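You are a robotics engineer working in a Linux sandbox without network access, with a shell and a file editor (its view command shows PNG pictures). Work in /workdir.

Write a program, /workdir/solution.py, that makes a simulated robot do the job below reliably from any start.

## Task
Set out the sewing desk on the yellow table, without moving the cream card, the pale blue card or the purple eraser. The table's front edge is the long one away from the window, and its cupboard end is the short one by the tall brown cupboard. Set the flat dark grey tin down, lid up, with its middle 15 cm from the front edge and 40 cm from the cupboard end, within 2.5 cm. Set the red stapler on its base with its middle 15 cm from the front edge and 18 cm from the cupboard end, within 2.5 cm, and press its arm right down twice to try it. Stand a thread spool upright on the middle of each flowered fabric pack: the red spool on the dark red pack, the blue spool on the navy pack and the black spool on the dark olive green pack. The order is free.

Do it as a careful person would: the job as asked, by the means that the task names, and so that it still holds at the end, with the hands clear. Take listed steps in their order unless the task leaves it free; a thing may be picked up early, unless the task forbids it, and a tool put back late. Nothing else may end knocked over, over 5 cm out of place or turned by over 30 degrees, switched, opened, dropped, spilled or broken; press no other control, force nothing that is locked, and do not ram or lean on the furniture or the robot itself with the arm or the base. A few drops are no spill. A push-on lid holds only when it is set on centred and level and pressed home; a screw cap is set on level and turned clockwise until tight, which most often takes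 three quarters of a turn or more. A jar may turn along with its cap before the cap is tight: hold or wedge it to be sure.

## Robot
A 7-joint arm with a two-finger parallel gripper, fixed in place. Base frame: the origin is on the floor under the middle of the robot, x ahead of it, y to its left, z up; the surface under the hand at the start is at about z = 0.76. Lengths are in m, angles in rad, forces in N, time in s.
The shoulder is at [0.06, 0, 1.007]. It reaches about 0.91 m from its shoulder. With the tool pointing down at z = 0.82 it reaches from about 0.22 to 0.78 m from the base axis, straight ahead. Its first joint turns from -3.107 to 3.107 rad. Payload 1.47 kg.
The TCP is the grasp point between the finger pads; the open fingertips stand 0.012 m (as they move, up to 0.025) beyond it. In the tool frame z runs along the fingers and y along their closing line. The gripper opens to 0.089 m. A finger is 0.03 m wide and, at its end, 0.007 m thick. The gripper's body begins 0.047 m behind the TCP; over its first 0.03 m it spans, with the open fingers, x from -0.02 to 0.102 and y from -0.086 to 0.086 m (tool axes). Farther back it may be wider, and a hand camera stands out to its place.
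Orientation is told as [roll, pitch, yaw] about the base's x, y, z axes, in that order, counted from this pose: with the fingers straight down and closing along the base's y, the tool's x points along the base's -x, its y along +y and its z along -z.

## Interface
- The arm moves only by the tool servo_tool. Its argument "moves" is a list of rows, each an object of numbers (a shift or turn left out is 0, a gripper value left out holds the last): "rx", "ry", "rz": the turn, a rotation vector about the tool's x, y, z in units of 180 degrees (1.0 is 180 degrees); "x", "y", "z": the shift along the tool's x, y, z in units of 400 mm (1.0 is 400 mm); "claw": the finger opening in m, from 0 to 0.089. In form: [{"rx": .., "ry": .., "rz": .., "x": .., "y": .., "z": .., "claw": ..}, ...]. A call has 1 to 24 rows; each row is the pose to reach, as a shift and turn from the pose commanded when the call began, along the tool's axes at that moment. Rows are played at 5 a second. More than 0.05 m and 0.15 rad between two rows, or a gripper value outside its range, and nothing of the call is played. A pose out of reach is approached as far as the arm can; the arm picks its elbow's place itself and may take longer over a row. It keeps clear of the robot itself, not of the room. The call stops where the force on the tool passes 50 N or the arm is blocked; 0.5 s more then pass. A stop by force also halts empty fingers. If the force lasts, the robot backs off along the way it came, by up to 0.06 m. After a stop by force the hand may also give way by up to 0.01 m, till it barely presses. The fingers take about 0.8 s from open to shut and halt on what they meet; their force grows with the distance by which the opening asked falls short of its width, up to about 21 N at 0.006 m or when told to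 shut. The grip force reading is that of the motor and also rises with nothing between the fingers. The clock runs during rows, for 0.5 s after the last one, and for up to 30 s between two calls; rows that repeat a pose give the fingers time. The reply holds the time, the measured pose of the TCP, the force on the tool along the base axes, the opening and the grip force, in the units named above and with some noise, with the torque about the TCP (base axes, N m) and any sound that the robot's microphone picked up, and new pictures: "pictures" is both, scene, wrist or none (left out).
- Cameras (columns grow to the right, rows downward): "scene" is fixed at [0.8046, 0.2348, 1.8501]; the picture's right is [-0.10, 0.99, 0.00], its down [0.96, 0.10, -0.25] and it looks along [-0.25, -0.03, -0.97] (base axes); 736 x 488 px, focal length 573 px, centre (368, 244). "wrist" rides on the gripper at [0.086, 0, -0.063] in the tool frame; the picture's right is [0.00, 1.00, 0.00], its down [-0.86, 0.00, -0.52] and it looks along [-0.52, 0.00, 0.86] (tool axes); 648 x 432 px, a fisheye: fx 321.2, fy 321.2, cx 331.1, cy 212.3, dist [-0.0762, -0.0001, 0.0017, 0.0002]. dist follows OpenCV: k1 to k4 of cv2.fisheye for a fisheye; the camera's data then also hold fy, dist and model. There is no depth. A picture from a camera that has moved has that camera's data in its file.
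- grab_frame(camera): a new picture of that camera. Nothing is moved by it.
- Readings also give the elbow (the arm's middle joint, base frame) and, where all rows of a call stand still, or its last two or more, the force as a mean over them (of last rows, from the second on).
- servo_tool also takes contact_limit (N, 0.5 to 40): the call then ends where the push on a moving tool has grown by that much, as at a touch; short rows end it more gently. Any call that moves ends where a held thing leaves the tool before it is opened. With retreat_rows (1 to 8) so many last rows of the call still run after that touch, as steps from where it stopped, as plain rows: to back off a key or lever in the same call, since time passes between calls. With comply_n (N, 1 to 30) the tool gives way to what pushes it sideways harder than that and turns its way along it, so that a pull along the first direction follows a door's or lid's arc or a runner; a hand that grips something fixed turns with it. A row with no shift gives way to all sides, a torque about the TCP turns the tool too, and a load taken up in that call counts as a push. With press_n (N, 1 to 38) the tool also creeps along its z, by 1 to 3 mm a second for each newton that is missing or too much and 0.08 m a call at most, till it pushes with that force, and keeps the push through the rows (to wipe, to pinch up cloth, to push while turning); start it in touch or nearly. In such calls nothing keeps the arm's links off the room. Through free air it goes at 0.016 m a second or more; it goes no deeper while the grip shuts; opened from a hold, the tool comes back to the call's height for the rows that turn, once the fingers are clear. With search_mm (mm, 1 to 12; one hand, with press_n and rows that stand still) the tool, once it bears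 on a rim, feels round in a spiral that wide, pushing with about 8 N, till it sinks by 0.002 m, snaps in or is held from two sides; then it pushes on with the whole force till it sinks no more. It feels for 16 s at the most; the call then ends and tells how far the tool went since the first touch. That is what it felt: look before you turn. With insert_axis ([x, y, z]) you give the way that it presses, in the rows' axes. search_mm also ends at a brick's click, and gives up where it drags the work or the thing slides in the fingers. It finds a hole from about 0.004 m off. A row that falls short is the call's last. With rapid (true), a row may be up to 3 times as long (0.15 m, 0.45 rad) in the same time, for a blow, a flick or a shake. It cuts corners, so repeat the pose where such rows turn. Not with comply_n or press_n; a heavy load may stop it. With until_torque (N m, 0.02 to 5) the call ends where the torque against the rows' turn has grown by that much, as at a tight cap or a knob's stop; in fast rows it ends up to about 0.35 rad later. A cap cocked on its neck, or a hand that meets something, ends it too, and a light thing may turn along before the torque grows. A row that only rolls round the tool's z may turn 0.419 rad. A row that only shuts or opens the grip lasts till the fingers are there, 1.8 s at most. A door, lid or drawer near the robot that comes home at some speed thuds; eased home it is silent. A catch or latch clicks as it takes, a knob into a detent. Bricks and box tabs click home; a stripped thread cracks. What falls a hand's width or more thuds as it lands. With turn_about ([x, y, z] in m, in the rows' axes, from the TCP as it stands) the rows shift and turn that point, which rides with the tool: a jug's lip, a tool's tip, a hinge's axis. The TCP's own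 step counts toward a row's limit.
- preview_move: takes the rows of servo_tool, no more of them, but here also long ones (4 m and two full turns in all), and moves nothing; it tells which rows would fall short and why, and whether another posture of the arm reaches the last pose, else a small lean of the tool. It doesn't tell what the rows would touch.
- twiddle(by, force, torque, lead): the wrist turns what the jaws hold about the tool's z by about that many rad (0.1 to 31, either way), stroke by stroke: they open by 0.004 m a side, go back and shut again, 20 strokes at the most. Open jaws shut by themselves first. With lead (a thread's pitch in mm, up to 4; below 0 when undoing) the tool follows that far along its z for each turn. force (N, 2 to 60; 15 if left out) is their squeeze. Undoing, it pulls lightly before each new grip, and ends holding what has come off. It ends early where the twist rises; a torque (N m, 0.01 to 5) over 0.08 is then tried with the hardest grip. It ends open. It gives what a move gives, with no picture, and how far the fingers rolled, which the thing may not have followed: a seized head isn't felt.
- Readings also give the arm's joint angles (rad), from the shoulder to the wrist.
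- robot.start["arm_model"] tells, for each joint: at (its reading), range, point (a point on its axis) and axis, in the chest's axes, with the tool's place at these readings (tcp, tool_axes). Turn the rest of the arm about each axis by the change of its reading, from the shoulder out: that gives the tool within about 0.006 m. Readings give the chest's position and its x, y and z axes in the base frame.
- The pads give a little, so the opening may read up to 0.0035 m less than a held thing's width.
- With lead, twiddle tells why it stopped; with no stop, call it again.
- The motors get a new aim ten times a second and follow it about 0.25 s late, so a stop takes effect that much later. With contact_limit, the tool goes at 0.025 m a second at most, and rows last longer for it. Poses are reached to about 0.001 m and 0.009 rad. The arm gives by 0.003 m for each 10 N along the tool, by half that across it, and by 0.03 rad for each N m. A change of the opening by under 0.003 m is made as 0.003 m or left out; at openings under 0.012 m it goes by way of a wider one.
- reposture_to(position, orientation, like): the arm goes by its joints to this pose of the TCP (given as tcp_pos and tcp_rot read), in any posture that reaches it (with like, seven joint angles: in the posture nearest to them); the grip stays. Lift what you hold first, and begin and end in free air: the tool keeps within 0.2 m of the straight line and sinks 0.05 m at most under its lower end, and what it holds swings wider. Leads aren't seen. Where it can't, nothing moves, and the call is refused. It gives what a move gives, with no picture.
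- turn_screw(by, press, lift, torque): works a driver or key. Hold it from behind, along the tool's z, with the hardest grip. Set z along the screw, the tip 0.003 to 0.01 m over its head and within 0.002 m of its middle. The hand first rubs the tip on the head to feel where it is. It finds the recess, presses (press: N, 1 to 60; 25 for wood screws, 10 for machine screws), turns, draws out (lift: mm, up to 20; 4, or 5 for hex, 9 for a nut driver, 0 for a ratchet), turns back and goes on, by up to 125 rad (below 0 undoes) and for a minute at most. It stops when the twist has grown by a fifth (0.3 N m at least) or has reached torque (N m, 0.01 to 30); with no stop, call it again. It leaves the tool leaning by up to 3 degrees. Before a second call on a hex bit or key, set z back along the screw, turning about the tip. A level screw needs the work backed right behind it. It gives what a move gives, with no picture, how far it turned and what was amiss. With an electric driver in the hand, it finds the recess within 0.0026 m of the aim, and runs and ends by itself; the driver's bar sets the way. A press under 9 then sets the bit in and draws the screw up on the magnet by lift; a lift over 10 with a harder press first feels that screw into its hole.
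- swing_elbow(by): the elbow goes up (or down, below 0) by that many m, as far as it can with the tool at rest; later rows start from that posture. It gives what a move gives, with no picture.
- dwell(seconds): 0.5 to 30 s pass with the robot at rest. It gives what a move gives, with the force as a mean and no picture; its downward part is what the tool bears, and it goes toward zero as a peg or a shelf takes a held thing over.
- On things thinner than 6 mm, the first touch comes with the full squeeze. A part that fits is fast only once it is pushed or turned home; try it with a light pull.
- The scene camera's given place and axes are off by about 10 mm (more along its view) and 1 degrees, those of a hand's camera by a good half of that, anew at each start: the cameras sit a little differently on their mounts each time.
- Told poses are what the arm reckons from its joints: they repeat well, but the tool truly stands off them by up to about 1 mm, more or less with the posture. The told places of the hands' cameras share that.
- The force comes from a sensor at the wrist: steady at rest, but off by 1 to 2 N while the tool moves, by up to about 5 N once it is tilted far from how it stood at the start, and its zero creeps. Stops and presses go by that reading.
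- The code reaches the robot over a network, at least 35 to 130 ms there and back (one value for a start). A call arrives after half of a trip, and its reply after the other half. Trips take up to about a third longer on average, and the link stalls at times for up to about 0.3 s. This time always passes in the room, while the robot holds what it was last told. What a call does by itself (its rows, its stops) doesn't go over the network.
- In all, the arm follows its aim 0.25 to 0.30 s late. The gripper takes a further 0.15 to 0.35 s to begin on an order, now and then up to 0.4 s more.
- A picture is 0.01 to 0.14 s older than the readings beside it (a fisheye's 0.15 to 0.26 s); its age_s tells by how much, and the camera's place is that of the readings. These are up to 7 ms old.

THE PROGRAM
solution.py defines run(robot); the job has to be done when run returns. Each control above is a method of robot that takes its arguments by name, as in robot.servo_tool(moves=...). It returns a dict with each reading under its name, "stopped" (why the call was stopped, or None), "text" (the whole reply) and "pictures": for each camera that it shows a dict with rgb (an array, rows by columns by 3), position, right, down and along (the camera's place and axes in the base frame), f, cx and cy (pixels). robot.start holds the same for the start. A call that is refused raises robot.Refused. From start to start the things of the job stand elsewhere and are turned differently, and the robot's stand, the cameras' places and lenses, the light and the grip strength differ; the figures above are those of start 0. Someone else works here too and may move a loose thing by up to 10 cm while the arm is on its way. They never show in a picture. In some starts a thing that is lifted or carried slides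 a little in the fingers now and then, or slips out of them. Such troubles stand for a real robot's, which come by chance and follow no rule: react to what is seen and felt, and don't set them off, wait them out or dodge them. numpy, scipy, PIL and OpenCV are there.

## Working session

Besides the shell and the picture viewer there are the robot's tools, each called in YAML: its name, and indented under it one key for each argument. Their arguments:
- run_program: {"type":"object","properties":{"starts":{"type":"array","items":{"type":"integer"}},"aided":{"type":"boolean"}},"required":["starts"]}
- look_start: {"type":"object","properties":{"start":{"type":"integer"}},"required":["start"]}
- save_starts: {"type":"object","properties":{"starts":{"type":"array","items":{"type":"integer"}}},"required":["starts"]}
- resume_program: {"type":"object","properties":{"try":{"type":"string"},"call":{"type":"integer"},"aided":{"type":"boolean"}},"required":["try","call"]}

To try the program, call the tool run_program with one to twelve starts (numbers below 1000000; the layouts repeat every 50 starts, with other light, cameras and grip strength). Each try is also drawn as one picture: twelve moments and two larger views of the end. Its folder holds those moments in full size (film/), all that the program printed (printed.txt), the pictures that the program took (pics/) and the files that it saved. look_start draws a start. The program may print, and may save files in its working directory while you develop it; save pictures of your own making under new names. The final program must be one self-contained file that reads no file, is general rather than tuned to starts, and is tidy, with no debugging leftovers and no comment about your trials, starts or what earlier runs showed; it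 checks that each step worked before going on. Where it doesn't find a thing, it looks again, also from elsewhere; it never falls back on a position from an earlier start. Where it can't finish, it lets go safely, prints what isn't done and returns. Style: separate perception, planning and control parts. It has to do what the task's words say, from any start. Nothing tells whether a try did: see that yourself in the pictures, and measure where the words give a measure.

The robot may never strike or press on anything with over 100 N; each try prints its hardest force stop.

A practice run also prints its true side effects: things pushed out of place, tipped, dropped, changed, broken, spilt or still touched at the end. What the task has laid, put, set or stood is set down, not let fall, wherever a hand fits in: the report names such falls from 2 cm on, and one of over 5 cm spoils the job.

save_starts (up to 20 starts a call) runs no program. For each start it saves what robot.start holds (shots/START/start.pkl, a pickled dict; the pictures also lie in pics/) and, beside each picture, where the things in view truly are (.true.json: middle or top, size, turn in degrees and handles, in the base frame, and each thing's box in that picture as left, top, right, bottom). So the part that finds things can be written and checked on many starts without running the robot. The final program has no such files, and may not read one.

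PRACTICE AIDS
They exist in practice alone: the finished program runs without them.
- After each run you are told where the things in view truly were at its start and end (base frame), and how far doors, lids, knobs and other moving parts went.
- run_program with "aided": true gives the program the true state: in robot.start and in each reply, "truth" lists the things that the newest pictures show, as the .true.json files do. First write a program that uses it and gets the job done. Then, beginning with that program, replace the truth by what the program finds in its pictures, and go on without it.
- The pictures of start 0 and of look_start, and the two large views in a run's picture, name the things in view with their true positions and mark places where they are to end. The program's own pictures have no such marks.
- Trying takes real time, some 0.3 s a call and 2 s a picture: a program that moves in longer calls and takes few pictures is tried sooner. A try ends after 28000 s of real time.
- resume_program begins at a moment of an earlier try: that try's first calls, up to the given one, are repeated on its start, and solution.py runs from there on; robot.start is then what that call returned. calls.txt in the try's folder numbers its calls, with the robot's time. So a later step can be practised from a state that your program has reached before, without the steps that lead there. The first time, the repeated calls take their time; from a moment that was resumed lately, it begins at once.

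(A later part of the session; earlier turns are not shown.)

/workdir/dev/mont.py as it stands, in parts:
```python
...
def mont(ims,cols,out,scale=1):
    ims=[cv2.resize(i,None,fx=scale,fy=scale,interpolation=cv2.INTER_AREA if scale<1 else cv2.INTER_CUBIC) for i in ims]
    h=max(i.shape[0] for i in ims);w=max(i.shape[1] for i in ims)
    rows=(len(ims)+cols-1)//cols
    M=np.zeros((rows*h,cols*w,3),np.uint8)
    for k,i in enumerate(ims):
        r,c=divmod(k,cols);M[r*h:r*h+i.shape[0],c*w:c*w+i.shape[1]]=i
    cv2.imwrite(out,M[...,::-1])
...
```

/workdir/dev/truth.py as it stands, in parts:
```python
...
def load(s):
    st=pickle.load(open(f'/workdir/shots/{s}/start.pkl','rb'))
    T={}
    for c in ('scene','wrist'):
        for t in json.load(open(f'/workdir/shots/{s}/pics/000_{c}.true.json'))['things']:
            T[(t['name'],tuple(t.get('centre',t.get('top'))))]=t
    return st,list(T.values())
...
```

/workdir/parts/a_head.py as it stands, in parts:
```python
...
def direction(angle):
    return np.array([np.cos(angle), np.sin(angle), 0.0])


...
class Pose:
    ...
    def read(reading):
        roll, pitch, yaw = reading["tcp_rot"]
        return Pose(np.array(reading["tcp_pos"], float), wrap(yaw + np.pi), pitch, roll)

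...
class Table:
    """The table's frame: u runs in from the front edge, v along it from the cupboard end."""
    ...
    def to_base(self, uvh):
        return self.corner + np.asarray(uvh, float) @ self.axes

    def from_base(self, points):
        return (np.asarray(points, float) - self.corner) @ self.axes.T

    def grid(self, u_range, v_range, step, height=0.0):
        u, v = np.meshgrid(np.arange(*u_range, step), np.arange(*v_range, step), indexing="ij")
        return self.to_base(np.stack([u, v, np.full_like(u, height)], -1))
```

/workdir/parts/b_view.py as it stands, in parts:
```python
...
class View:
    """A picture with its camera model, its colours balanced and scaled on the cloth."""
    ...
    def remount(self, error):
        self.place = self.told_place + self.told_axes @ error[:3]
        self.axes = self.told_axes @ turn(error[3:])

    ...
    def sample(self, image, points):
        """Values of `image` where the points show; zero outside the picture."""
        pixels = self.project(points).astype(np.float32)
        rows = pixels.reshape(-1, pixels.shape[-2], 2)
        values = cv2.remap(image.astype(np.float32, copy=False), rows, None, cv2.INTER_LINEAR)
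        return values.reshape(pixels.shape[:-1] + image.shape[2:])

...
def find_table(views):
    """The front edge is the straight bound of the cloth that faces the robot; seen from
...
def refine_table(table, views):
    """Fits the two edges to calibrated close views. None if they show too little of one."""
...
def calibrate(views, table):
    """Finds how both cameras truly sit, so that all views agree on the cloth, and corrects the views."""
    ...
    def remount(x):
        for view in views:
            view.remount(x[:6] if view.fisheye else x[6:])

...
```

```bash
cd /workdir && cat parts/a_head.py parts/b_view.py parts/e_control.py
```

```text
"""Sets out the sewing desk: the tin, the stapler (tried twice) and three spools on their fabric packs.

Parts: geometry, perception (pictures -> things), planning (things -> poses and paths),
control (poses -> robot calls) and the job that ties them together. Base frame, metres, radians.
"""
import itertools
from dataclasses import dataclass, field

import cv2
import numpy as np
from scipy import ndimage
from scipy.optimize import least_squares, minimize
from scipy.spatial.transform import Rotation

TABLE_Z = 0.76
UP = np.array([0.0, 0.0, 1.0])


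# ======================================================================================
# Geometry
# ======================================================================================

FINGERS_DOWN = np.diag([-1.0, 1.0, -1.0])


def wrap(angle):
    return (angle + np.pi) % (2 * np.pi) - np.pi


def unit(vector):
    return vector / (np.linalg.norm(vector, axis=-1, keepdims=True) + 1e-12)


def direction(angle):
    return np.array([np.cos(angle), np.sin(angle), 0.0])


def bearing(vector):
    return float(np.arctan2(vector[1], vector[0]))


def at_height(point, z):
    return np.array([point[0], point[1], z])


def gap(a, b):
    """Distance between two points as seen from above."""
    return float(np.hypot(a[0] - b[0], a[1] - b[1]))


def turn(rotation_vector):
    return cv2.Rodrigues(np.asarray(rotation_vector, float))[0]


@dataclass(frozen=True)
class Pose:
    """A tool pose. The hand camera is on the side of `heading`; a positive `tilt` points the
    fingers that way and raises the camera; `lean` tips the tool along its closing line."""
    point: np.ndarray
    heading: float
    tilt: float = 0.0
    lean: float = 0.0

    @staticmethod
    def read(reading):
        roll, pitch, yaw = reading["tcp_rot"]
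        return Pose(np.array(reading["tcp_pos"], float), wrap(yaw + np.pi), pitch, roll)

    @property
    def angles(self):
        return [float(self.lean), float(self.tilt), float(wrap(self.heading - np.pi))]

    @property
    def axes(self):
        return Rotation.from_euler("xyz", self.angles).as_matrix() @ FINGERS_DOWN

    @property
    def twist(self):
        """Heading counted from straight outwards; the last joint cannot pass through +-pi."""
        return wrap(self.heading - bearing(self.point))

    def at(self, point):
        return Pose(np.asarray(point, float), self.heading, self.tilt, self.lean)

    def raised(self, height):
        return self.at(self.point + height * UP)

    def toward(self, other, share):
        point = self.point + share * (other.point - self.point)
        span = self.twist - other.twist - wrap(bearing(other.point) - bearing(self.point))
        return Pose(point, self.heading - share * span,
                    self.tilt + share * (other.tilt - self.tilt),
                    self.lean + share * (other.lean - self.lean))


@dataclass(frozen=True)
class Table:
    """The table's frame: u runs in from the front edge, v along it from the cupboard end."""
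    corner: np.ndarray
    angle: float

    @property
    def axes(self):
        return np.array([direction(self.angle), direction(self.angle + np.pi / 2), UP])

    def to_base(self, uvh):
        return self.corner + np.asarray(uvh, float) @ self.axes

    def from_base(self, points):
        return (np.asarray(points, float) - self.corner) @ self.axes.T

    def grid(self, u_range, v_range, step, height=0.0):
        u, v = np.meshgrid(np.arange(*u_range, step), np.arange(*v_range, step), indexing="ij")
        return self.to_base(np.stack([u, v, np.full_like(u, height)], -1))


# ======================================================================================
# Perception: pictures, the table and the cameras' true mounting
# ======================================================================================

CLOTH_TINT = np.array([-0.135, -0.77])      # log(G/R) and log(B/G) of the cloth in white light
WORK_U, WORK_V = (-0.04, 0.72), (-0.04, 1.12)


def tint_of(rgb):
    logs = np.log(rgb + 2.0)
    return np.stack([logs[..., 1] - logs[..., 0], logs[..., 2] - logs[..., 1]], -1)


def disc(radius):
    return cv2.getStructuringElement(cv2.MORPH_ELLIPSE, (2 * radius + 1,) * 2)


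def morph(mask, operation, radius):
    return cv2.morphologyEx(mask.astype(np.uint8), operation, disc(radius)) > 0


class View:
    """A picture with its camera model, its colours balanced and scaled on the cloth."""

    def __init__(self, picture, mount_error=np.zeros(6)):
        self.told_place = np.array(picture["position"], float)
        left, _, right = np.linalg.svd(np.array([picture[k] for k in ("right", "down", "along")], float).T)
        self.told_axes = left @ right
        self.focal = np.array([picture["f"], picture.get("fy", picture["f"])], float)
        self.centre = np.array([picture["cx"], picture["cy"]], float)
        self.fisheye = picture.get("model") == "fisheye"
        self.distortion = np.append(np.asarray(picture["dist"], float)[::-1], 1.0) if self.fisheye else None
        self.remount(mount_error)
        self._balance(np.asarray(picture["rgb"], np.float32))

    def remount(self, error):
        self.place = self.told_place + self.told_axes @ error[:3]
        self.axes = self.told_axes @ turn(error[3:])

    def _balance(self, rgb):
        smooth = cv2.GaussianBlur(rgb, (0, 0), 0.8)
        tint = tint_of(smooth)
        cloth_tint, cloth = CLOTH_TINT, np.ones(rgb.shape[:2], bool)
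        for spread in ((0.25, 0.3), (0.1, 0.2), (0.05, 0.15)):
            near = (np.abs(tint - cloth_tint) < spread).all(-1) & (smooth[..., 1] > 50)
            if near.sum() > 500:
                cloth, cloth_tint = near, np.median(tint[near], axis=0)
        cast = cloth_tint - CLOTH_TINT
        gains = np.exp([cast[0], 0.0, -cast[1]]) / np.median(smooth[..., 1][cloth])
        self.colour = (rgb * gains).astype(np.float32)
        self.smooth = (smooth * gains).astype(np.float32)
        self.tint = (tint - cast).astype(np.float32)
        off = self.tint - CLOTH_TINT
        clipped = smooth[..., 0] > 245
        self.cloth = (((np.abs(off[..., 0]) < 0.075) | (clipped & (np.abs(off[..., 0]) < 0.16)))
                      & (np.abs(off[..., 1]) < 0.3) & (self.smooth[..., 1] > 0.3))
        self.size = np.array(rgb.shape[1::-1])

    def project(self, points):
        local = (points - self.place) @ self.axes
        if not self.fisheye:
            return self.centre + self.focal * local[..., :2] / np.maximum(local[..., 2:], 1e-3)
        radius = np.hypot(local[..., 0], local[..., 1]) + 1e-12
        angle = np.arctan2(radius, local[..., 2])
        bent = angle * np.polyval(self.distortion, np.minimum(angle, 1.6) ** 2)
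        return self.centre + self.focal * local[..., :2] * (bent / radius)[..., None]

    def rays(self, pixels):
        flat = (np.asarray(pixels, float) - self.centre) / self.focal
        if not self.fisheye:
            return unit(np.concatenate([flat, np.ones_like(flat[..., :1])], -1)) @ self.axes.T
        bent = np.linalg.norm(flat, axis=-1, keepdims=True) + 1e-12
        angle = bent
        for _ in range(6):
            angle = bent / np.polyval(self.distortion, angle ** 2)
        return np.concatenate([flat * np.sin(angle) / bent, np.cos(angle)], -1) @ self.axes.T

    def ground(self, pixels, z=TABLE_Z):
        rays = self.rays(pixels)
        return self.place + rays * ((z - self.place[2]) / np.minimum(rays[..., 2:], -0.05))

    def sample(self, image, points):
        """Values of `image` where the points show; zero outside the picture."""
        pixels = self.project(points).astype(np.float32)
        rows = pixels.reshape(-1, pixels.shape[-2], 2)
        values = cv2.remap(image.astype(np.float32, copy=False), rows, None, cv2.INTER_LINEAR)
        return values.reshape(pixels.shape[:-1] + image.shape[2:])

    def steepness(self, points):
        """Sine of the angle at which the camera looks down on the points."""
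        return unit(self.place - points)[..., 2]


def outline_of_cloth(view):
    """Points on the table's plane where the cloth ends within the picture."""
    cloth = morph(view.cloth, cv2.MORPH_OPEN, 3)
    contours = cv2.findContours(cloth.astype(np.uint8), cv2.RETR_EXTERNAL, cv2.CHAIN_APPROX_NONE)[0]
    pixels = [c[:, 0] for c in contours if cv2.contourArea(c) > 0.02 * cloth.size]
    if not pixels:
        return np.empty((0, 3))
    pixels = np.concatenate(pixels)
    points = view.ground(pixels[((pixels > 2) & (pixels < view.size - 3)).all(1)])
    return points[view.steepness(points) > 0.55]


def find_table(views):
    """The front edge is the straight bound of the cloth that faces the robot; seen from
    there, the cupboard end is the bound to the right. None if either doesn't show."""
    points = np.concatenate([outline_of_cloth(view) for view in views])
    if len(points) < 200:
        return None

    def bound(angle):
        depth = points @ direction(angle)
        counts, edges = np.histogram(depth, depth.min() + np.arange(0, 0.08, 0.004))
        counts = np.convolve(counts, [1, 1, 1], "same")
        return edges[counts.argmax()] + 0.002, counts.max()

    fits = [(angle, *bound(angle), *bound(angle + np.pi / 2)) for angle in np.radians(np.arange(-90, 90, 0.5))]
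    fits = [fit for fit in fits if fit[1] > 0.05 and fit[2] > 80 and fit[4] > 30]
    if not fits:
        return None
    angle, front, _, end, _ = max(fits, key=lambda fit: fit[2] + fit[4])
    return Table(front * direction(angle) + end * direction(angle + np.pi / 2) + TABLE_Z * UP, angle)


def edge_points(view, table, across):
    """Places (u, v) on the front edge (across=0) or the cupboard end (across=1)."""
    along = np.arange(0.05, (0.95, 0.32)[across], 0.004)
    offsets = np.arange(-0.035, 0.035, 0.0005)
    uvh = np.zeros((len(along), len(offsets), 3))
    uvh[..., across], uvh[..., 1 - across] = offsets, along[:, None]
    points = table.to_base(uvh)
    cloth = view.sample(view.cloth, points) > 0.5
    light = view.sample(view.colour[..., 1], points)
    inward = table.from_base(view.place)[across]
    found = []
    for row, steep in enumerate(view.steepness(points[:, len(offsets) // 2])):
        first = cloth[row].argmax()
        if steep < 0.7 or inward < 0 or not 12 < first < len(offsets) - 24 or not cloth[row, first:first + 24].all():
            continue
        profile = light[row, first - 12:first + 12]
        outer, inner = profile[:4].mean(), profile[-6:].mean()
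        if outer > 0.6 * inner:
            continue
        rise = np.clip((profile - outer) / (inner - outer), 0, 1)
        place = np.empty(2)
        place[across], place[1 - across] = offsets[first + 12] - 0.0005 * (rise.sum() + 0.5), along[row]
        found.append(place)
    return np.reshape(found, (-1, 2))


def refine_table(table, views):
    """Fits the two edges to calibrated close views. None if they show too little of one."""
    front, end = (np.concatenate([edge_points(view, table, k) for view in views]) for k in (0, 1))
    if len(front) < 60 or len(end) < 20:
        return None

    def misfit(x):
        return np.concatenate([front[:, 0] + x[2] * front[:, 1] - x[0], end[:, 1] - x[2] * end[:, 0] - x[1]])

    u, v, angle = least_squares(misfit, [np.median(front[:, 0]), np.median(end[:, 1]), 0.0],
                                loss="soft_l1", f_scale=0.0005).x
    return Table(table.to_base([u, v, 0.0]), table.angle + angle)


def weave_matches(views, table, reach):
    """Pixel pairs that show the same spot of the cloth's weave in two views."""
    step, half = 0.0015, 16
    grid = table.grid(WORK_U, WORK_V, step)
    weaves, bare = [], []
    for view in views:
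        light = np.log(view.sample(view.colour[..., :2].sum(-1), grid) + 0.05)
        weaves.append(cv2.GaussianBlur(light, (0, 0), 1.0) - cv2.GaussianBlur(light, (0, 0), 4.0))
        cloth = view.sample(view.cloth, grid) * (view.steepness(grid) > 0.62)
        bare.append(cv2.blur(cloth.astype(np.float32), (2 * half + 8,) * 2) > 0.98)

    def peak(a, b, c):
        return 0.5 * (a - c) / (a - 2 * b + c - 1e-9)

    matches, wide = [], half + reach
    spots = list(itertools.product(*(range(wide, n - wide - 1, 24) for n in grid.shape[:2])))
    for i, j in itertools.combinations(range(len(views)), 2):
        here, there = [], []
        for a, b in spots:
            if not (bare[i][a, b] and bare[j][a, b]):
                continue
            scores = cv2.matchTemplate(weaves[j][a - wide:a + wide + 1, b - wide:b + wide + 1],
                                       weaves[i][a - half:a + half + 1, b - half:b + half + 1], cv2.TM_CCOEFF_NORMED)
            row, col = np.unravel_index(scores.argmax(), scores.shape)
            if scores[row, col] > 0.55 and 0 < min(row, col) and max(row, col) < 2 * reach:
                shift = [row - reach + peak(*scores[row - 1:row + 2, col]),
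                         col - reach + peak(*scores[row, col - 1:col + 2]), 0.0]
                here.append(grid[a, b])
                there.append(grid[a, b] + step * np.array(shift) @ table.axes)
        if here:
            matches.append((i, j, views[i].project(np.array(here)), views[j].project(np.array(there))))
    return matches


def calibrate(views, table):
    """Finds how both cameras truly sit, so that all views agree on the cloth, and corrects the views."""
    errors = np.zeros(12)
    likely = np.array([0.006] * 3 + [0.01] * 3 + [0.012] * 3 + [0.02] * 3)

    def remount(x):
        for view in views:
            view.remount(x[:6] if view.fisheye else x[6:])

    for reach in (26, 5):
        matches = weave_matches(views, table, reach)

        def misfit(x):
            remount(x)
            return np.concatenate([1000 * (views[i].ground(a) - views[j].ground(b))[:, :2].ravel()
                                   for i, j, a, b in matches] + [x / likely])

        errors = least_squares(misfit, errors, loss="soft_l1", f_scale=0.5, x_scale=0.01).x
        remount(errors)
    return {"wrist": errors[:6], "scene": errors[6:]}


# ======================================================================================
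# Control
# ======================================================================================

OPEN = 0.089


class Arm:
    """Turns poses into rows and keeps track of the pose that was last commanded."""

    def __init__(self, robot):
        self.robot = robot
        self.reading = robot.start
        self.aim = self.pose

    @property
    def pose(self):
        return Pose.read(self.reading)

    @property
    def width(self):
        return self.reading["gripper_width"]

    @property
    def force(self):
        return np.array(self.reading["ft_force"], float)

    def rows(self, poses, claw=None):
        origin, axes = self.aim.point, self.aim.axes
        rows = []
        for pose in poses:
            shift = (pose.point - origin) @ axes / 0.4
            spin = Rotation.from_matrix(axes.T @ pose.axes).as_rotvec() / np.pi
            rows.append(dict(zip(("x", "y", "z", "rx", "ry", "rz"), map(float, (*shift, *spin)))))
            if claw is not None:
                rows[-1]["claw"] = float(claw)
        return rows

    def play(self, poses, claw=None, **options):
        """Plays the poses as rows; returns why the robot stopped, or None."""
        for first in range(0, len(poses), 22):
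            batch = poses[first:first + 22]
            self.reading = self.robot.servo_tool(moves=self.rows(batch, claw), **options)
            stopped, pose = self.reading["stopped"], self.pose
            if stopped or np.linalg.norm(pose.point - batch[-1].point) > 0.01:
                straight = np.allclose(self.aim.axes, batch[-1].axes, atol=1e-6)
                self.aim = self.aim.at(pose.point) if straight and "measured one" not in str(stopped) else pose
                return stopped or "the arm fell short"
            self.aim = batch[-1]
        return None

    def follow(self, waypoints, claw=None, pace=1.0, settle=1, **options):
        """Moves through the waypoints, easing in and out; `pace` scales the speed."""
        stops = [self.aim, *waypoints]
        lengths = [max(np.linalg.norm(b.point - a.point) / 0.045,
                       np.hypot(a.toward(b, 1.0).heading - a.heading,
                                abs(b.tilt - a.tilt) + abs(b.lean - a.lean)) / 0.135) / pace + 1e-6
                   for a, b in zip(stops, stops[1:])]
        marks = np.concatenate([[0.0], np.cumsum(lengths)])
        count = int(np.ceil(marks[-1] + 1.3))
        speeds = np.minimum(np.minimum(np.arange(1, count + 1), np.arange(count, 0, -1)) / 1.7, 1.0)
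        while marks[-1] > speeds.sum():
            speeds = np.insert(speeds, len(speeds) // 2, 1.0)
        poses = []
        for mark in np.cumsum(speeds) * marks[-1] / speeds.sum():
            leg = min(np.searchsorted(marks, mark), len(lengths)) - 1
            poses.append(stops[leg].toward(stops[leg + 1], min((mark - marks[leg]) / lengths[leg], 1.0)))
        return self.play(poses + [stops[-1]] * settle, claw, **options)

    def move(self, pose, **options):
        return self.follow([pose], **options)

    def feel(self, pose, force):
        """Moves slowly to the pose; stops, and returns why, where it meets something."""
        count = int(np.ceil(np.linalg.norm(pose.point - self.aim.point) / 0.02)) or 1
        return self.play([self.aim.toward(pose, (k + 1) / count) for k in range(count)], contact_limit=force)

    def grip(self, claw):
        self.play([self.aim] * 3, claw)

    def picture(self, camera):
        return self.robot.grab_frame(camera=camera)["pictures"][camera]
```

resume_program:
  try: "010_start1"
  call: 72
  aided: true

```text
start 1: the program ran to its end; ended at 169 s after 55 calls; force stops 0; side effects: none; picture: runs/011_start1/film.png
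truly, at the start (base frame, m): button tin middle [0.527, 0.475, 0.771], turned -55.0 degrees; yellow table top [0.4, 0.52, 0.76], turned -90.0 degrees; stapler middle [0.378, 0.256, 0.776], turned -70.0 degrees; stapler arm middle [0.379, 0.255, 0.801], turned to -0.0 degrees (shut 0.0, open 9.0); thread spool middle [0.546, -0.093, 0.781], turned -88.0 degrees; red fabric pack middle [0.725, -0.035, 0.766], turned -72.0 degrees; thread spool middle [0.568, 0.247, 0.781], turned 158.0 degrees; navy fabric pack middle [0.613, 0.032, 0.773], turned -85.0 degrees; thread spool middle [0.714, 0.393, 0.781], turned -36.0 degrees; olive fabric pack middle [0.765, 0.116, 0.766], turned -68.0 degrees; cream gift card middle [0.327, 0.535, 0.76], turned -147.0 degrees; blue gift card middle [0.282, 0.683, 0.76], turned -127.0 degrees; eraser middle [0.436, -0.117, 0.766], turned 77.0 degrees; dream catcher kit middle [0.609, -0.214, 0.86], turned -90.0 degrees; scratch art kit middle [0.634, -0.218, 0.867], turned -91.0 degrees; colouring kit middle [0.663, -0.184, 0.891], turned -91.0 degrees
truly, at the end (base frame, m): button tin middle [0.373, 0.082, 0.771], turned -55.0 degrees; yellow table top [0.4, 0.52, 0.76], turned -90.0 degrees; stapler middle [0.291, -0.16, 0.776], turned 90.0 degrees; stapler arm middle [0.291, -0.158, 0.801], turned to -0.0 degrees (shut 0.0, open 9.0); thread spool middle [0.546, -0.093, 0.781], turned -88.0 degrees; red fabric pack middle [0.725, -0.035, 0.766], turned -72.0 degrees; thread spool middle [0.613, 0.032, 0.786], turned 146.0 degrees; navy fabric pack middle [0.61, 0.033, 0.766]; thread spool middle [0.765, 0.115, 0.794], turned -53.0 degrees; olive fabric pack middle [0.765, 0.116, 0.766], turned -68.0 degrees; cream gift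 card middle [0.327, 0.535, 0.76], turned -147.0 degrees; blue gift card middle [0.282, 0.683, 0.76], turned -127.0 degrees; eraser middle [0.436, -0.117, 0.766], turned 77.0 degrees; yarn scrap middle [0.675, 0.147, 0.761], turned -90.0 degrees; colouring kit middle [0.663, -0.184, 0.891], turned -91.0 degrees; dream catcher kit middle [0.609, -0.214, 0.86], turned -90.0 degrees
truly, parts that move: stapler arm turns from 0 (shut) to 9 (open) degrees: -0 at the start, -0 to 0.5 on the way, -0 at the end; button tin lid turns from 0 (shut) to 110 (open) degrees: -0 at the start, -0 to 1 on the way, 0.1 at the end; kitchen scale tare button slides from 0 (shut) to 2 (open) mm: -0 at the start, -0 to -0 on the way, -0 at the end
[0.613  0.032  0.8499] (0.773, 6, 0.836, 0)
0.8260 0.8263 -0.6 0.773 6 0.813 0
0.8240 0.8244 -0.2 0.773 6 0.81 0
0.8220 0.8221 -0.6 0.773 6 0.808 0
0.8200 0.8198 -0.6 0.773 6 0.806 0
0.8180 0.8174 -0.3 0.773 6 0.804 0
0.8170 0.8174 -0.2 0.773 6 0.804 0
0.8160 0.8167 -0.2 0.773 6 0.803 0
0.8150 0.8162 2.6 0.773 6 0.802 0
0.8140 0.8159 4.3 0.773 5 0.802 0
0.8130 0.813 -0.3 0.766 None 0.799 0
0.8120 0.8119 -0.5 0.766 None 0.798 0
0.8110 0.8119 -0.2 0.766 None 0.798 0
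0.8100 0.8104 -0.3 0.766 None 0.797 0
0.8090 0.8095 -0.4 0.766 None 0.796 0
0.8080 0.8084 -0.5 0.766 None 0.795 0
0.8070 0.8077 -0.3 0.766 None 0.794 0
0.8060 0.8063 -0.4 0.766 None 0.793 0
0.8050 0.8054 -0.7 0.766 None 0.792 0
0.8040 0.8044 -0.4 0.766 None 0.791 0
0.8030 0.8044 -0.2 0.766 None 0.791 0
0.8020 0.8033 -0.2 0.766 None 0.79 0
0.8010 0.8022 -0.6 0.766 None 0.789 0
0.8000 0.8014 -0.5 0.766 None 0.788 0
0.7990 0.8006 -0.1 0.766 None 0.787 0
0.7980 0.7991 0.4 0.766 None 0.785 0
(0.766, None, 0.786, 0)
(0.766, None, 0.786, 0)
```

```bash
cd /workdir
cat dev/exp4.py dev/showlog.py dev/truth.py dev/mont.py; python3 dev/showlog.py runs/010_start3 "[1,3,4,5,7,8]" 3 1.0
```

```text
import pickle
LOOKOUTS = [(0.13,0.15,0.40,-0.3,0.45),(0.40,0.34,0.46,0.0,0.54),(0.48,0.54,0.40,0.3,0.56),(0.36,0.78,0.40,0.7,0.54),(0.14,0.66,0.38,1.9,0.2),(0.18,0.42,0.38,-1.2,0.1)]
def cam_pose(point, heading, tilt):
    p=Pose(np.zeros(3),heading,tilt); return p.at(point-p.axes@[0.086,0,-0.063])
def run(robot):
    a=Arm(robot); log=[]; T={}
    def snap(tag,cam='wrist'):
        r=robot.grab_frame(camera=cam)
        log.append(dict(tag=tag,cam=cam,pic=r['pictures'][cam],reading={k:v for k,v in a.reading.items() if k not in('pictures','truth')},truth=r['truth']))
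        return r['truth']
    def get(tr,n,near=None):
        c=[t for t in tr if t['name']==n]
        if near is not None: c.sort(key=lambda t:gap(t['centre'],near))
        return c[0] if c else None
    def rel(tag,n,near=None):
        t=get(snap(tag),n,a.pose.point)
        if t is None: print(tag,n,'unseen');return
        print(f"{tag:8s}{n[:7]} t{a.reading['t']} rel",np.round((np.array(t['centre'])-a.pose.point)@a.pose.axes*1000,1),'z',t['centre'][2],'yaw',round(np.degrees(wrap(np.radians(t['yaw'])-a.pose.heading))),'tilt',t['tilt'],'w',a.width,a.reading['finger_force'],'Fz',a.force[2])
        return t
    def chk(s):
        if s: print('  STOP',a.reading['t'],s[:150], '|', a.reading['text'].split('\n')[-2][:100])
        return s
    try:
        log.append(dict(tag='start',cam='scene',pic=robot.start['pictures']['scene'],truth=robot.start['truth']))
        tb=find_table([View(robot.start['pictures']['scene'])])
        chk(a.move(a.aim.at(at_height(a.aim.point,1.13))))
        for k,(u,v,h,hd,t) in enumerate(LOOKOUTS):
            p=cam_pose(tb.to_base([u,v,h]),tb.angle+hd,t)
            if k==0:
                q=p.at(at_height(p.point,1.13))
                a.reading=robot.reposture_to(position=q.point.tolist(),orientation=q.angles,like=[bearing(q.point),-0.4,0,2.0,0,1.0,-q.twist]); a.aim=q
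            chk(a.move(p,settle=4)); tr=snap(f'v{k}')
            if k in(0,3): tr=snap(f's{k}','scene')
        allt=[t for l in log for t in l['truth']]
        truetb=get(allt,'yellow table'); an=np.radians(truetb['yaw']+90)
        tb=Table(np.array(truetb['top'])-0.16*direction(an)-0.86*direction(an+np.pi/2),an)
        def transfer(n,c,zg,claw,goal,tilt,hgoal,zc):
            t=get(allt[::-1],n,c); c=np.array(t['centre'])
            for it in range(3):
                h=bearing(c) if n=='thread spool' else np.radians(t['yaw'])
                if abs(wrap(h-bearing(c)))>np.pi/2: h+=np.pi
                P=Pose(at_height(c,zg),h,tilt)
                chk(a.follow([a.aim.at(at_height(a.aim.point,max(0.92,a.aim.point[2]))),P.at(at_height(c,0.92)),P.raised(0.08)],claw=claw,settle=3))
                t=get(snap('pre '+n),n,c)
                if t is None: return
                if gap(t['centre'],c)<0.003: break
                print('  MOVED',n,c,t['centre'],a.reading['t']); c=np.array(t['centre'])
            chk(a.feel(P,8)); a.grip(0); rel('grip',n)
            chk(a.move(P.raised(zc),pace=0.5,settle=2)); rel('lift',n)
            G=Pose(at_height(goal,zg+goal[2]-0.76),hgoal if hgoal is not None else h,tilt)
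            s=chk(a.move(G.at(at_height(goal,zg+zc)),pace=0.6,settle=2)); rel('carry',n)
            if s: snap('lost','scene')
            else:
                chk(a.feel(G.raised(-0.015),2) or 'no touch') ; rel('set',n)
            a.grip(claw); chk(a.move(a.aim.raised(0.09),settle=3)); rel('left',n)
        e=get(allt,'eraser'); g=tb.to_base([0.15,0.18,0])
        if gap(e['centre'],g)<0.11: g=tb.to_base([0.15,0.03+0.0,0]) if False else tb.to_base([0.05 if tb.from_base(e['centre'])[0]>0.13 else 0.22,0.18,0])
        transfer('stapler',None,0.796,0.065,g,0,an-np.pi/2,0.04)
        transfer('button tin',None,0.782,OPEN,tb.to_base([0.13,0.42,0]),0,None,0.03)
        sp=sorted({tuple(t['centre'][:2]) for t in log[1]['truth']+log[3]['truth']+log[4]['truth']+log[5]['truth'] if t['name']=='thread spool'},key=lambda c:tb.from_base([*c,0])[1])
        pk=lambda n:np.array(get(allt[::-1],n+' fabric pack')['centre'])+[0,0,0.007]
        transfer('thread spool',sp[-1],0.795,0.05,pk('olive'),0.7,an+0.2,0.055)
        transfer('thread spool',sp[-2],0.795,0.05,pk('navy'),0.35,an+0.2,0.055)
        chk(a.move(a.aim.raised(0.1),settle=3)); snap('end'); snap('end','scene')
    finally:
        pickle.dump(log,open('log.pkl','wb'))
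import sys,pickle,cv2,glob
sys.path.insert(0,'/workdir/dev')
from mont import mont
L=pickle.load(open(glob.glob(sys.argv[1]+'/**/log.pkl',recursive=True)[0],'rb'))
idx=eval(sys.argv[2]); ims=[]
for i in idx:
    if i>=len(L):break
    im=L[i]['pic']['rgb'].copy(); cv2.putText(im,f"{i} {L[i]['tag']}",(5,20),0,0.6,(255,0,255),2); ims.append(im)
mont(ims,int(sys.argv[3]),'/workdir/dev/m.png',float(sys.argv[4]) if len(sys.argv)>4 else 1)
print([(i,l['tag']) for i,l in enumerate(L)])
import json,pickle,numpy as np
def load(s):
    st=pickle.load(open(f'/workdir/shots/{s}/start.pkl','rb'))
    T={}
    for c in ('scene','wrist'):
        for t in json.load(open(f'/workdir/shots/{s}/pics/000_{c}.true.json'))['things']:
            T[(t['name'],tuple(t.get('centre',t.get('top'))))]=t
    return st,list(T.values())
def frame(T):
    t=[t for t in T if t['name']=='yellow table'][0]
    a=np.radians(t['yaw']+90)
    U=np.array([np.cos(a),np.sin(a)]);V=np.array([-np.sin(a),np.cos(a)])
    o=np.array(t['top'][:2])-0.16*U-0.86*V
    return o,U,V,a
import sys,pickle,numpy as np,cv2
def mont(ims,cols,out,scale=1):
    ims=[cv2.resize(i,None,fx=scale,fy=scale,interpolation=cv2.INTER_AREA if scale<1 else cv2.INTER_CUBIC) for i in ims]
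    h=max(i.shape[0] for i in ims);w=max(i.shape[1] for i in ims)
    rows=(len(ims)+cols-1)//cols
    M=np.zeros((rows*h,cols*w,3),np.uint8)
    for k,i in enumerate(ims):
        r,c=divmod(k,cols);M[r*h:r*h+i.shape[0],c*w:c*w+i.shape[1]]=i
    cv2.imwrite(out,M[...,::-1])
if __name__=='__main__':
    cam=sys.argv[1];a,b=int(sys.argv[2]),int(sys.argv[3])
    ims=[]
    for s in range(a,b):
        im=pickle.load(open(f'shots/{s}/start.pkl','rb'))['pictures'][cam]['rgb'].copy()
        cv2.putText(im,str(s),(5,25),0,0.9,(255,0,255),2);ims.append(im)
    mont(ims,3,sys.argv[4],float(sys.argv[5]))
[(0, 'start'), (1, 'v0'), (2, 's0'), (3, 'v1'), (4, 'v2'), (5, 'v3'), (6, 's3'), (7, 'v4'), (8, 'v5'), (9, 'pre stapler'), (10, 'grip'), (11, 'lift'), (12, 'carry'), (13, 'set'), (14, 'left'), (15, 'pre button tin'), (16, 'grip'), (17, 'lift'), (18, 'carry'), (19, 'set'), (20, 'left'), (21, 'pre thread spool'), (22, 'grip'), (23, 'lift'), (24, 'carry'), (25, 'set'), (26, 'left'), (27, 'pre thread spool'), (28, 'grip'), (29, 'lift'), (30, 'carry'), (31, 'set'), (32, 'left'), (33, 'end'), (34, 'end')]
```

View /workdir/dev/m.png

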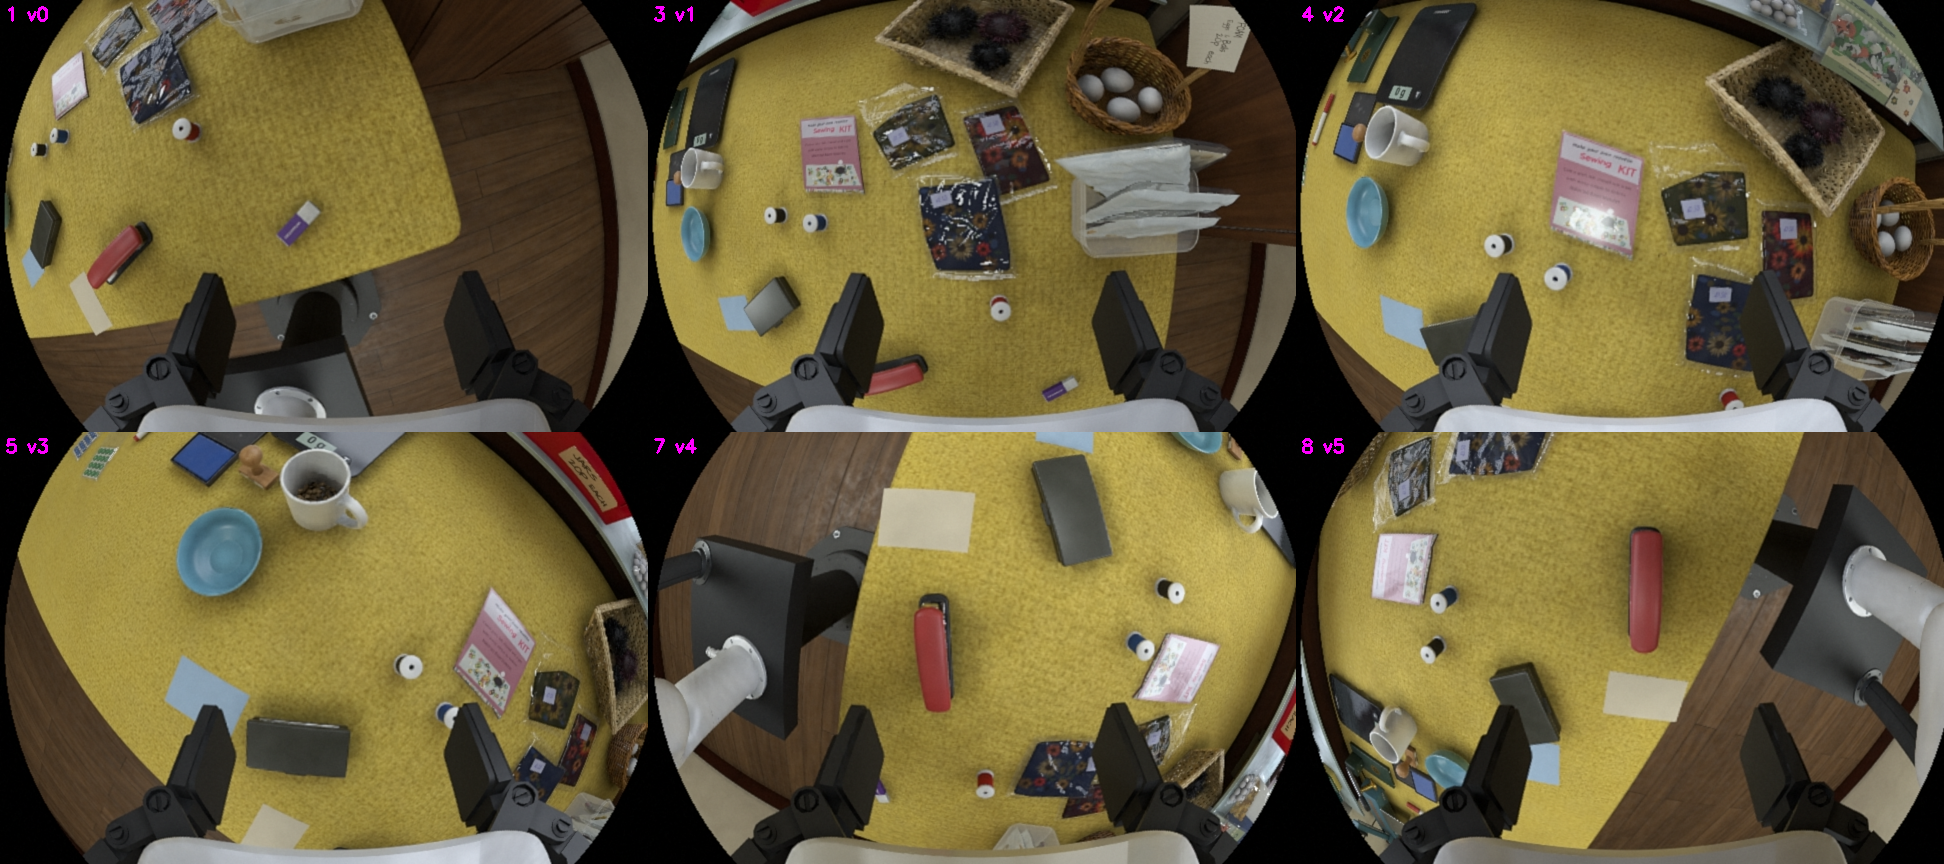

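```bash
cd /workdir && cat dev/base.py; cat > dev/lib.py <<'E'
import glob,pickle,sys,time,os
sys.path.insert(0,'/workdir/dev')
from mont import mont
def load_parts(g,names=None):
    for f in sorted(glob.glob('/workdir/parts/*.py')):
        if names is None or os.path.basename(f)[0] in names:
            exec(compile(open(f).read(),f,'exec'),g)
STARTS=[0,1,3,4,6,7,8,10,11,12,13,14]
def log(s,run='010'): return pickle.load(open(glob.glob(f'/workdir/runs/{run}_start{s}/**/log.pkl',recursive=True)[0],'rb'))
E
cat > dev/t_cal3.py <<'E'
import sys;sys.path.insert(0,'/workdir/dev')
from lib import *
load_parts(globals(),'ab')
out={}
for s in STARTS:
    L=log(s); t0=time.time()
    views=[View(l['pic']) for l in L[:9]]
    tt=[t for l in L for t in l['truth'] if t['name']=='yellow table'][0]; an=np.radians(tt['yaw']+90)
    T=Table(np.array(tt['top'])-0.16*direction(an)-0.86*direction(an+np.pi/2),an)
    t0b=find_table(views[:1]); wr=[v for v in views if v.fisheye]
    t1=find_table(wr)
    err=calibrate(views[1:],t1); views[0].remount(err['scene'])
    t2=find_table(wr); t3=refine_table(t2,wr)
    f=lambda t:None if t is None else np.round([*(T.from_base(t.to_base([.15,.3,0]))[:2]-[.15,.3])*1000,np.degrees(t.angle-T.angle)],1)
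    print(s,f(t0b),f(t1),f(t2),f(t3),np.round(err['wrist']*1000,1),np.round(err['scene']*1000),round(time.time()-t0,1))
    out[s]=err
pickle.dump(out,open('/workdir/dev/cal.pkl','wb'))
E
python3 dev/t_cal3.py
```

```text
import numpy as np, cv2, pickle
from scipy.spatial.transform import Rotation as Rot

R_DOWN = np.diag([-1.0, 1.0, -1.0])
def wrap(a): return (a + np.pi) % (2*np.pi) - np.pi
def tool_R(heading, tilt=0.0):
    """heading: direction of the camera side; tilt>0: fingers lean towards heading (camera rises)."""
    return Rot.from_euler('z', heading - np.pi).as_matrix() @ Rot.from_euler('y', tilt).as_matrix() @ R_DOWN
def R_of(r): return Rot.from_euler('xyz', r['tcp_rot']).as_matrix() @ R_DOWN
def rpy(R): return Rot.from_matrix(R @ R_DOWN.T).as_euler('xyz')

class Arm:
    def __init__(s, robot):
        s.robot = robot; s.last = robot.start; s.log=[]
    @property
    def p(s): return np.array(s.last['tcp_pos'])
    @property
    def R(s): return R_of(s.last)
    def rows(s, poses, claw=None):
        p0, R0 = s.p, s.R; out = []
        for p, R in poses:
            d = R0.T @ (p - p0) / 0.4; r = Rot.from_matrix(R0.T @ R).as_rotvec()/np.pi
            row = dict(x=d[0], y=d[1], z=d[2], rx=r[0], ry=r[1], rz=r[2])
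            if claw is not None: row['claw'] = claw
            out.append({k: float(v) for k, v in row.items()})
        return out
    def play(s, poses, claw=None, **kw):
        s.last = s.robot.servo_tool(moves=s.rows(poses, claw), **kw)
        return s.last
    def move(s, p, R=None, claw=None, step=0.04, hold=1, **kw):
        p = np.array(p, float); R = s.R if R is None else R
        p0, R0 = s.p, s.R
        rv = Rot.from_matrix(R @ R0.T).as_rotvec()
        n = int(max(1, np.ceil(np.linalg.norm(p-p0)/step), np.ceil(np.linalg.norm(rv)/0.13)))
        poses = [(p0+(p-p0)*k/n, Rot.from_rotvec(rv*k/n).as_matrix() @ R0) for k in range(1, n+1)] + [(p, R)]*hold
        for i in range(0, len(poses), 20):
            r = s.play(poses[i:i+20], claw, **kw)
            if r['stopped']: break
        return r
    def grip(s, w, **kw):
        return s.play([(s.p, s.R)]*3, w, **kw)
    def snap(s, cam='wrist', tag=''):
        r = s.robot.grab_frame(camera=cam)
        s.log.append(dict(tag=tag, cam=cam, pic=r['pictures'][cam], reading={k:v for k,v in s.last.items() if k!='pictures'}, truth=r.get('truth'), keys=list(r.keys())))
        return r
    def say(s, tag):
        r = s.last
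        print(tag, 't', r['t'], 'p', r['tcp_pos'], 'rot', r['tcp_rot'], 'F', r['ft_force'], 'T', r['wrist_torque'], 'w', r['gripper_width'], r['finger_force'], 'q', r['joint angles'], 'stop', r['stopped'])
0 [-15.3   3.8   0. ] [-0.7 11.5  0. ] [0.2 5.9 0. ] [-3.   1.5  0. ] [ 3.   4.  -7.3  1.1  1.8 -4.7] [ 3. -0. 17. -9. -9. -2.] 3.6
1 [6.5 0.7 0. ] [-7.4  4.9  0. ] [1.8 5.5 0. ] [-1.   1.5 -0. ] [ 3.7 -7.3  6.1  0.5  0.6  1. ] [  1.  -2. -18.  -3. -12.   1.] 3.5
3 [-10.3  -0.6   0. ] [-0.1  1.  -1. ] [1.6 0.6 0. ] [-2.  -0.7 -0.1] [ -2.2   0.6 -10.2   0.5  -6.4   3.7] [  8.  -3.   9.  -9. -13.   1.] 3.2
4 [-17.3 -17.    0. ] [-0.8  5.1 -0.5] [1.2 5.9 0. ] [-2.1  1.2 -0. ] [  5.2   1.6  -4.1   6.9 -13.5  -2.7] [ 5. 10. -8. -3. 16.  5.] 3.3
6 [-3.1 21.  -0.5] [ 3.6 -2.2  0.5] [0.1 3.3 0. ] [-3.  -1.6 -0. ] [ 3.1  1.4  8.5 -9.9 -3.4 -0. ] [  3.  11. -31.   3.  -6.  -9.] 3.5
7 [-16.3   5.6   0.5] [ -4.9 -15.2   1. ] [-0.8  4.6  0. ] [-3.6 -0.3 -0.2] [-3.   9.7 21.7 -0.9  3.7  1.9] [ 1. 10.  6. -3. -3.  4.] 3.6
8 [-14.9 -13.1   0. ] [-9.5 -5.   0. ] [0.1 3.7 0. ] [-2.6 -0.7  0. ] [-3.3  1.4  1.9 17.5 -5.   3.5] [ 4.  6. -4. -1. 10. -4.] 3.5
10 [20.7 27.5  0.5] [-12.2   2.5  -1. ] [-0.1  4.4  0. ] [-3.8 -0.1 -0.1] [  2.2 -10.1   2.5  -4.4  -9.1 -12.8] [-2. -1.  6. 22.  3.  5.] 3.2
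11 [-41.5   6.9   1. ] [-1.3 11.4  0.5] [-0.3  5.3  0. ] [-3.5  0.9 -0. ] [-1.  -0.3 -5.8 -2.3  8.8 12. ] [ 4.  4. 27. 31. -2. 13.] 3.3
12 [ 12.9 -23.   -1. ] [-6.  2.  0.] [1.8 3.4 0. ] [-1.7 -1.2 -0. ] [ 2.   3.1  5.  10.5  2.4 -2.7] [ -7.   5.  10. -10. -10. -15.] 3.2
13 [23.4  5.   1.5] [-0.   1.2  0.5] [1.5 4.4 0. ] [-2.   0.3 -0.1] [ 6.2  1.5 10.7 -7.1 -2.   5. ] [  8.  -6. -13.   8.  -8.  20.] 3.2
14 [18.4  4.   0.5] [-1.6  5.   0. ] [-1.2  4.   0. ] [-1.8 -0.2 -0. ] [ 1.  -3.2 -1.4  1.  -1.1 -4.8] [ -3.  -3. -15.  -1.  13.   5.] 3.2
```

```bash
cd /workdir && ls start0 start0/pics; cat start0/pics/000_scene.json | head -c 1500; echo; python3 - <<'E'
import json
for t in json.load(open('shots/0/pics/000_scene.true.json'))['things']: print(t)
E
```

```text
start0:
pics

start0/pics:
000_scene.json
000_scene.png
000_wrist.json
000_wrist.png
{"position": [0.8046, 0.2348, 1.8501], "right": [-0.1047, 0.9945, 0.0], "down": [0.9624, 0.1013, -0.2522], "along": [-0.2508, -0.0264, -0.9677], "f": 572.7, "cx": 368.0, "cy": 244.0, "age_s": 0.106}
{'name': 'button tin', 'centre': [0.549, 0.485, 0.771], 'size': [0.128, 0.064, 0.022], 'yaw': -55.0, 'tilt': 0, 'foot_top_z': [0.76, 0.782], 'box': [481, 268, 500, 297]}
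{'name': 'yellow table', 'top': [0.45, 0.52, 0.76], 'size': [1.56, 0.28], 'yaw': -90.0}
{'name': 'stapler', 'centre': [0.516, 0.131, 0.776], 'size': [0.15, 0.038, 0.032], 'yaw': -70.0, 'tilt': 0, 'foot_top_z': [0.76, 0.792], 'box': [296, 216, 373, 249]}
{'name': 'stapler arm', 'centre': [0.516, 0.13, 0.801], 'handles': [[0.502, 0.169, 0.816]], 'moves': 'turns', 'axis': [-0.94, -0.34, 0.0], 'pivot': [0.536, 0.076, 0.784], 'now': -0.0, 'shut_open': [0.0, 9.0], 'box': [295, 209, 370, 244]}
{'name': 'thread spool', 'centre': [0.55, -0.06, 0.781], 'size': [0.028, 0.028, 0.043], 'yaw': -90.0, 'tilt': 0, 'foot_top_z': [0.76, 0.803], 'box': [223, 226, 242, 246]}
{'name': 'red fabric pack', 'centre': [0.775, -0.035, 0.766], 'size': [0.113, 0.161, 0.012], 'yaw': -72.0, 'tilt': 0, 'foot_top_z': [0.76, 0.773], 'box': [192, 313, 266, 401]}
{'name': 'thread spool', 'centre': [0.664, 0.195, 0.781], 'size': [0.028, 0.028, 0.043], 'yaw': -102.0, 'tilt': 0, 'foot_top_z': [0.76, 0.803], 'box': [351, 301, 367, 319]}
{'name': 'navy fabric pack', 'centre': [0.663, 0.032, 0.773], 'size': [0.148, 0.163, 0.012], 'yaw': -85.0, 'tilt': 6, 'foot_top_z': [0.758, 0.789], 'box': [236, 254, 311, 344]}
{'name': 'thread spool', 'centre': [0.648, 0.265, 0.781], 'size': [0.028, 0.028, 0.043], 'yaw': 0.0, 'tilt': 0, 'foot_top_z': [0.76, 0.803], 'box': [390, 296, 406, 314]}
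{'name': 'olive fabric pack', 'centre': [0.815, 0.117, 0.766], 'size': [0.133, 0.154, 0.012], 'yaw': -68.0, 'tilt': 0, 'foot_top_z': [0.76, 0.773], 'box': [266, 343, 351, 434]}
{'name': 'cream gift card', 'centre': [0.394, 0.358, 0.76], 'size': [0.115, 0.076, 0.001], 'yaw': 120.0, 'tilt': 0, 'foot_top_z': [0.76, 0.761], 'box': [422, 158, 491, 213]}
{'name': 'blue gift card', 'centre': [0.342, 0.539, 0.76], 'size': [0.115, 0.076, 0.001], 'yaw': 1.0, 'tilt': 0, 'foot_top_z': [0.76, 0.761], 'box': [529, 141, 568, 198]}
{'name': 'eraser', 'centre': [0.336, -0.061, 0.766], 'size': [0.062, 0.022, 0.012], 'yaw': 163.0, 'tilt': 0, 'foot_top_z': [0.76, 0.772], 'box': [240, 121, 263, 152]}
{'name': 'button tin lid', 'centre': [0.549, 0.485, 0.788], 'handles': [[0.52, 0.464, 0.785]], 'moves': 'turns', 'axis': [-0.57, 0.82, 0.0], 'pivot': [0.576, 0.504, 0.782], 'now': -0.0, 'shut_open': [0.0, 110.0], 'box': [482, 234, 560, 297]}
```

View /workdir/start0/pics/000_scene.png

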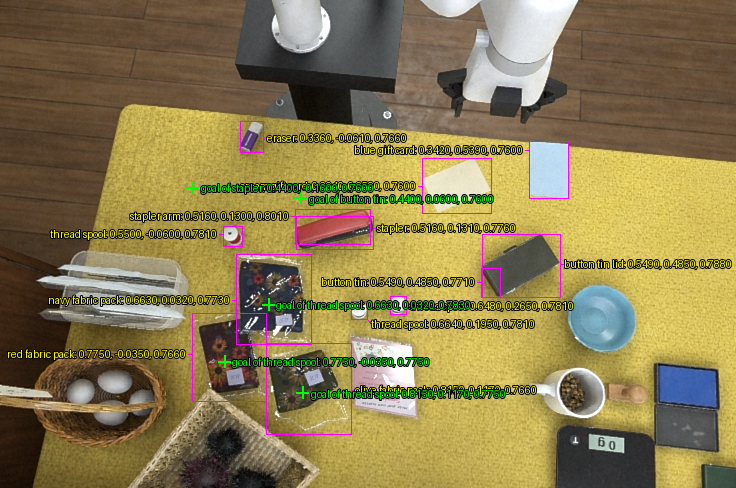

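```bash
cd /workdir && cat >> dev/lib.py <<'E'
def setup(g,s,run='010'):
    import numpy as np
    L=log(s,run); err=pickle.load(open('/workdir/dev/cal.pkl','rb'))[s]
    tt=[t for l in L for t in l['truth'] if t['name']=='yellow table'][0]; an=np.radians(tt['yaw']+90)
    T=g['Table'](np.array(tt['top'])-0.16*g['direction'](an)-0.86*g['direction'](an+np.pi/2),an)
    return L,T,(lambda i:g['View'](L[i]['pic'],err[L[i]['cam']]))
E
cat > dev/t_packs.py <<'E'
import sys;sys.path.insert(0,'/workdir/dev')
from lib import *
load_parts(globals(),'ab')
ims=[]
for s in (0,3,7,12):
    L,T,V=setup(globals(),s)
    G=T.grid((0.27,0.63),(0.19,0.57),0.0008,0.011)
    for i in (3,4,2):
        v=V(i); im=np.clip(v.sample(v.colour,G)*170,0,255).astype(np.uint8).copy()
        for t in L[3]['truth']:
            if 'fabric pack' in t['name']:
                c=T.from_base(t['centre']); a=np.radians(t['yaw'])-T.angle
                P=np.array([c[:2]+sx*t['size'][0]/2*np.array([np.cos(a),np.sin(a)])+sy*t['size'][1]/2*np.array([-np.sin(a),np.cos(a)]) for sx,sy in((1,1),(1,-1),(-1,-1),(-1,1))])
                cv2.polylines(im,[np.int32((P-[.27,.19])[:,::-1]/0.0008)],True,(0,255,255),1); cv2.circle(im,tuple(np.int32((c[:2]-[.27,.19])[::-1]/0.0008)),3,(0,255,0),-1)
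        ims.append(im)
mont(ims,4,'dev/m.png',1)
E
python3 dev/t_packs.py
```

```text
(no output)
```

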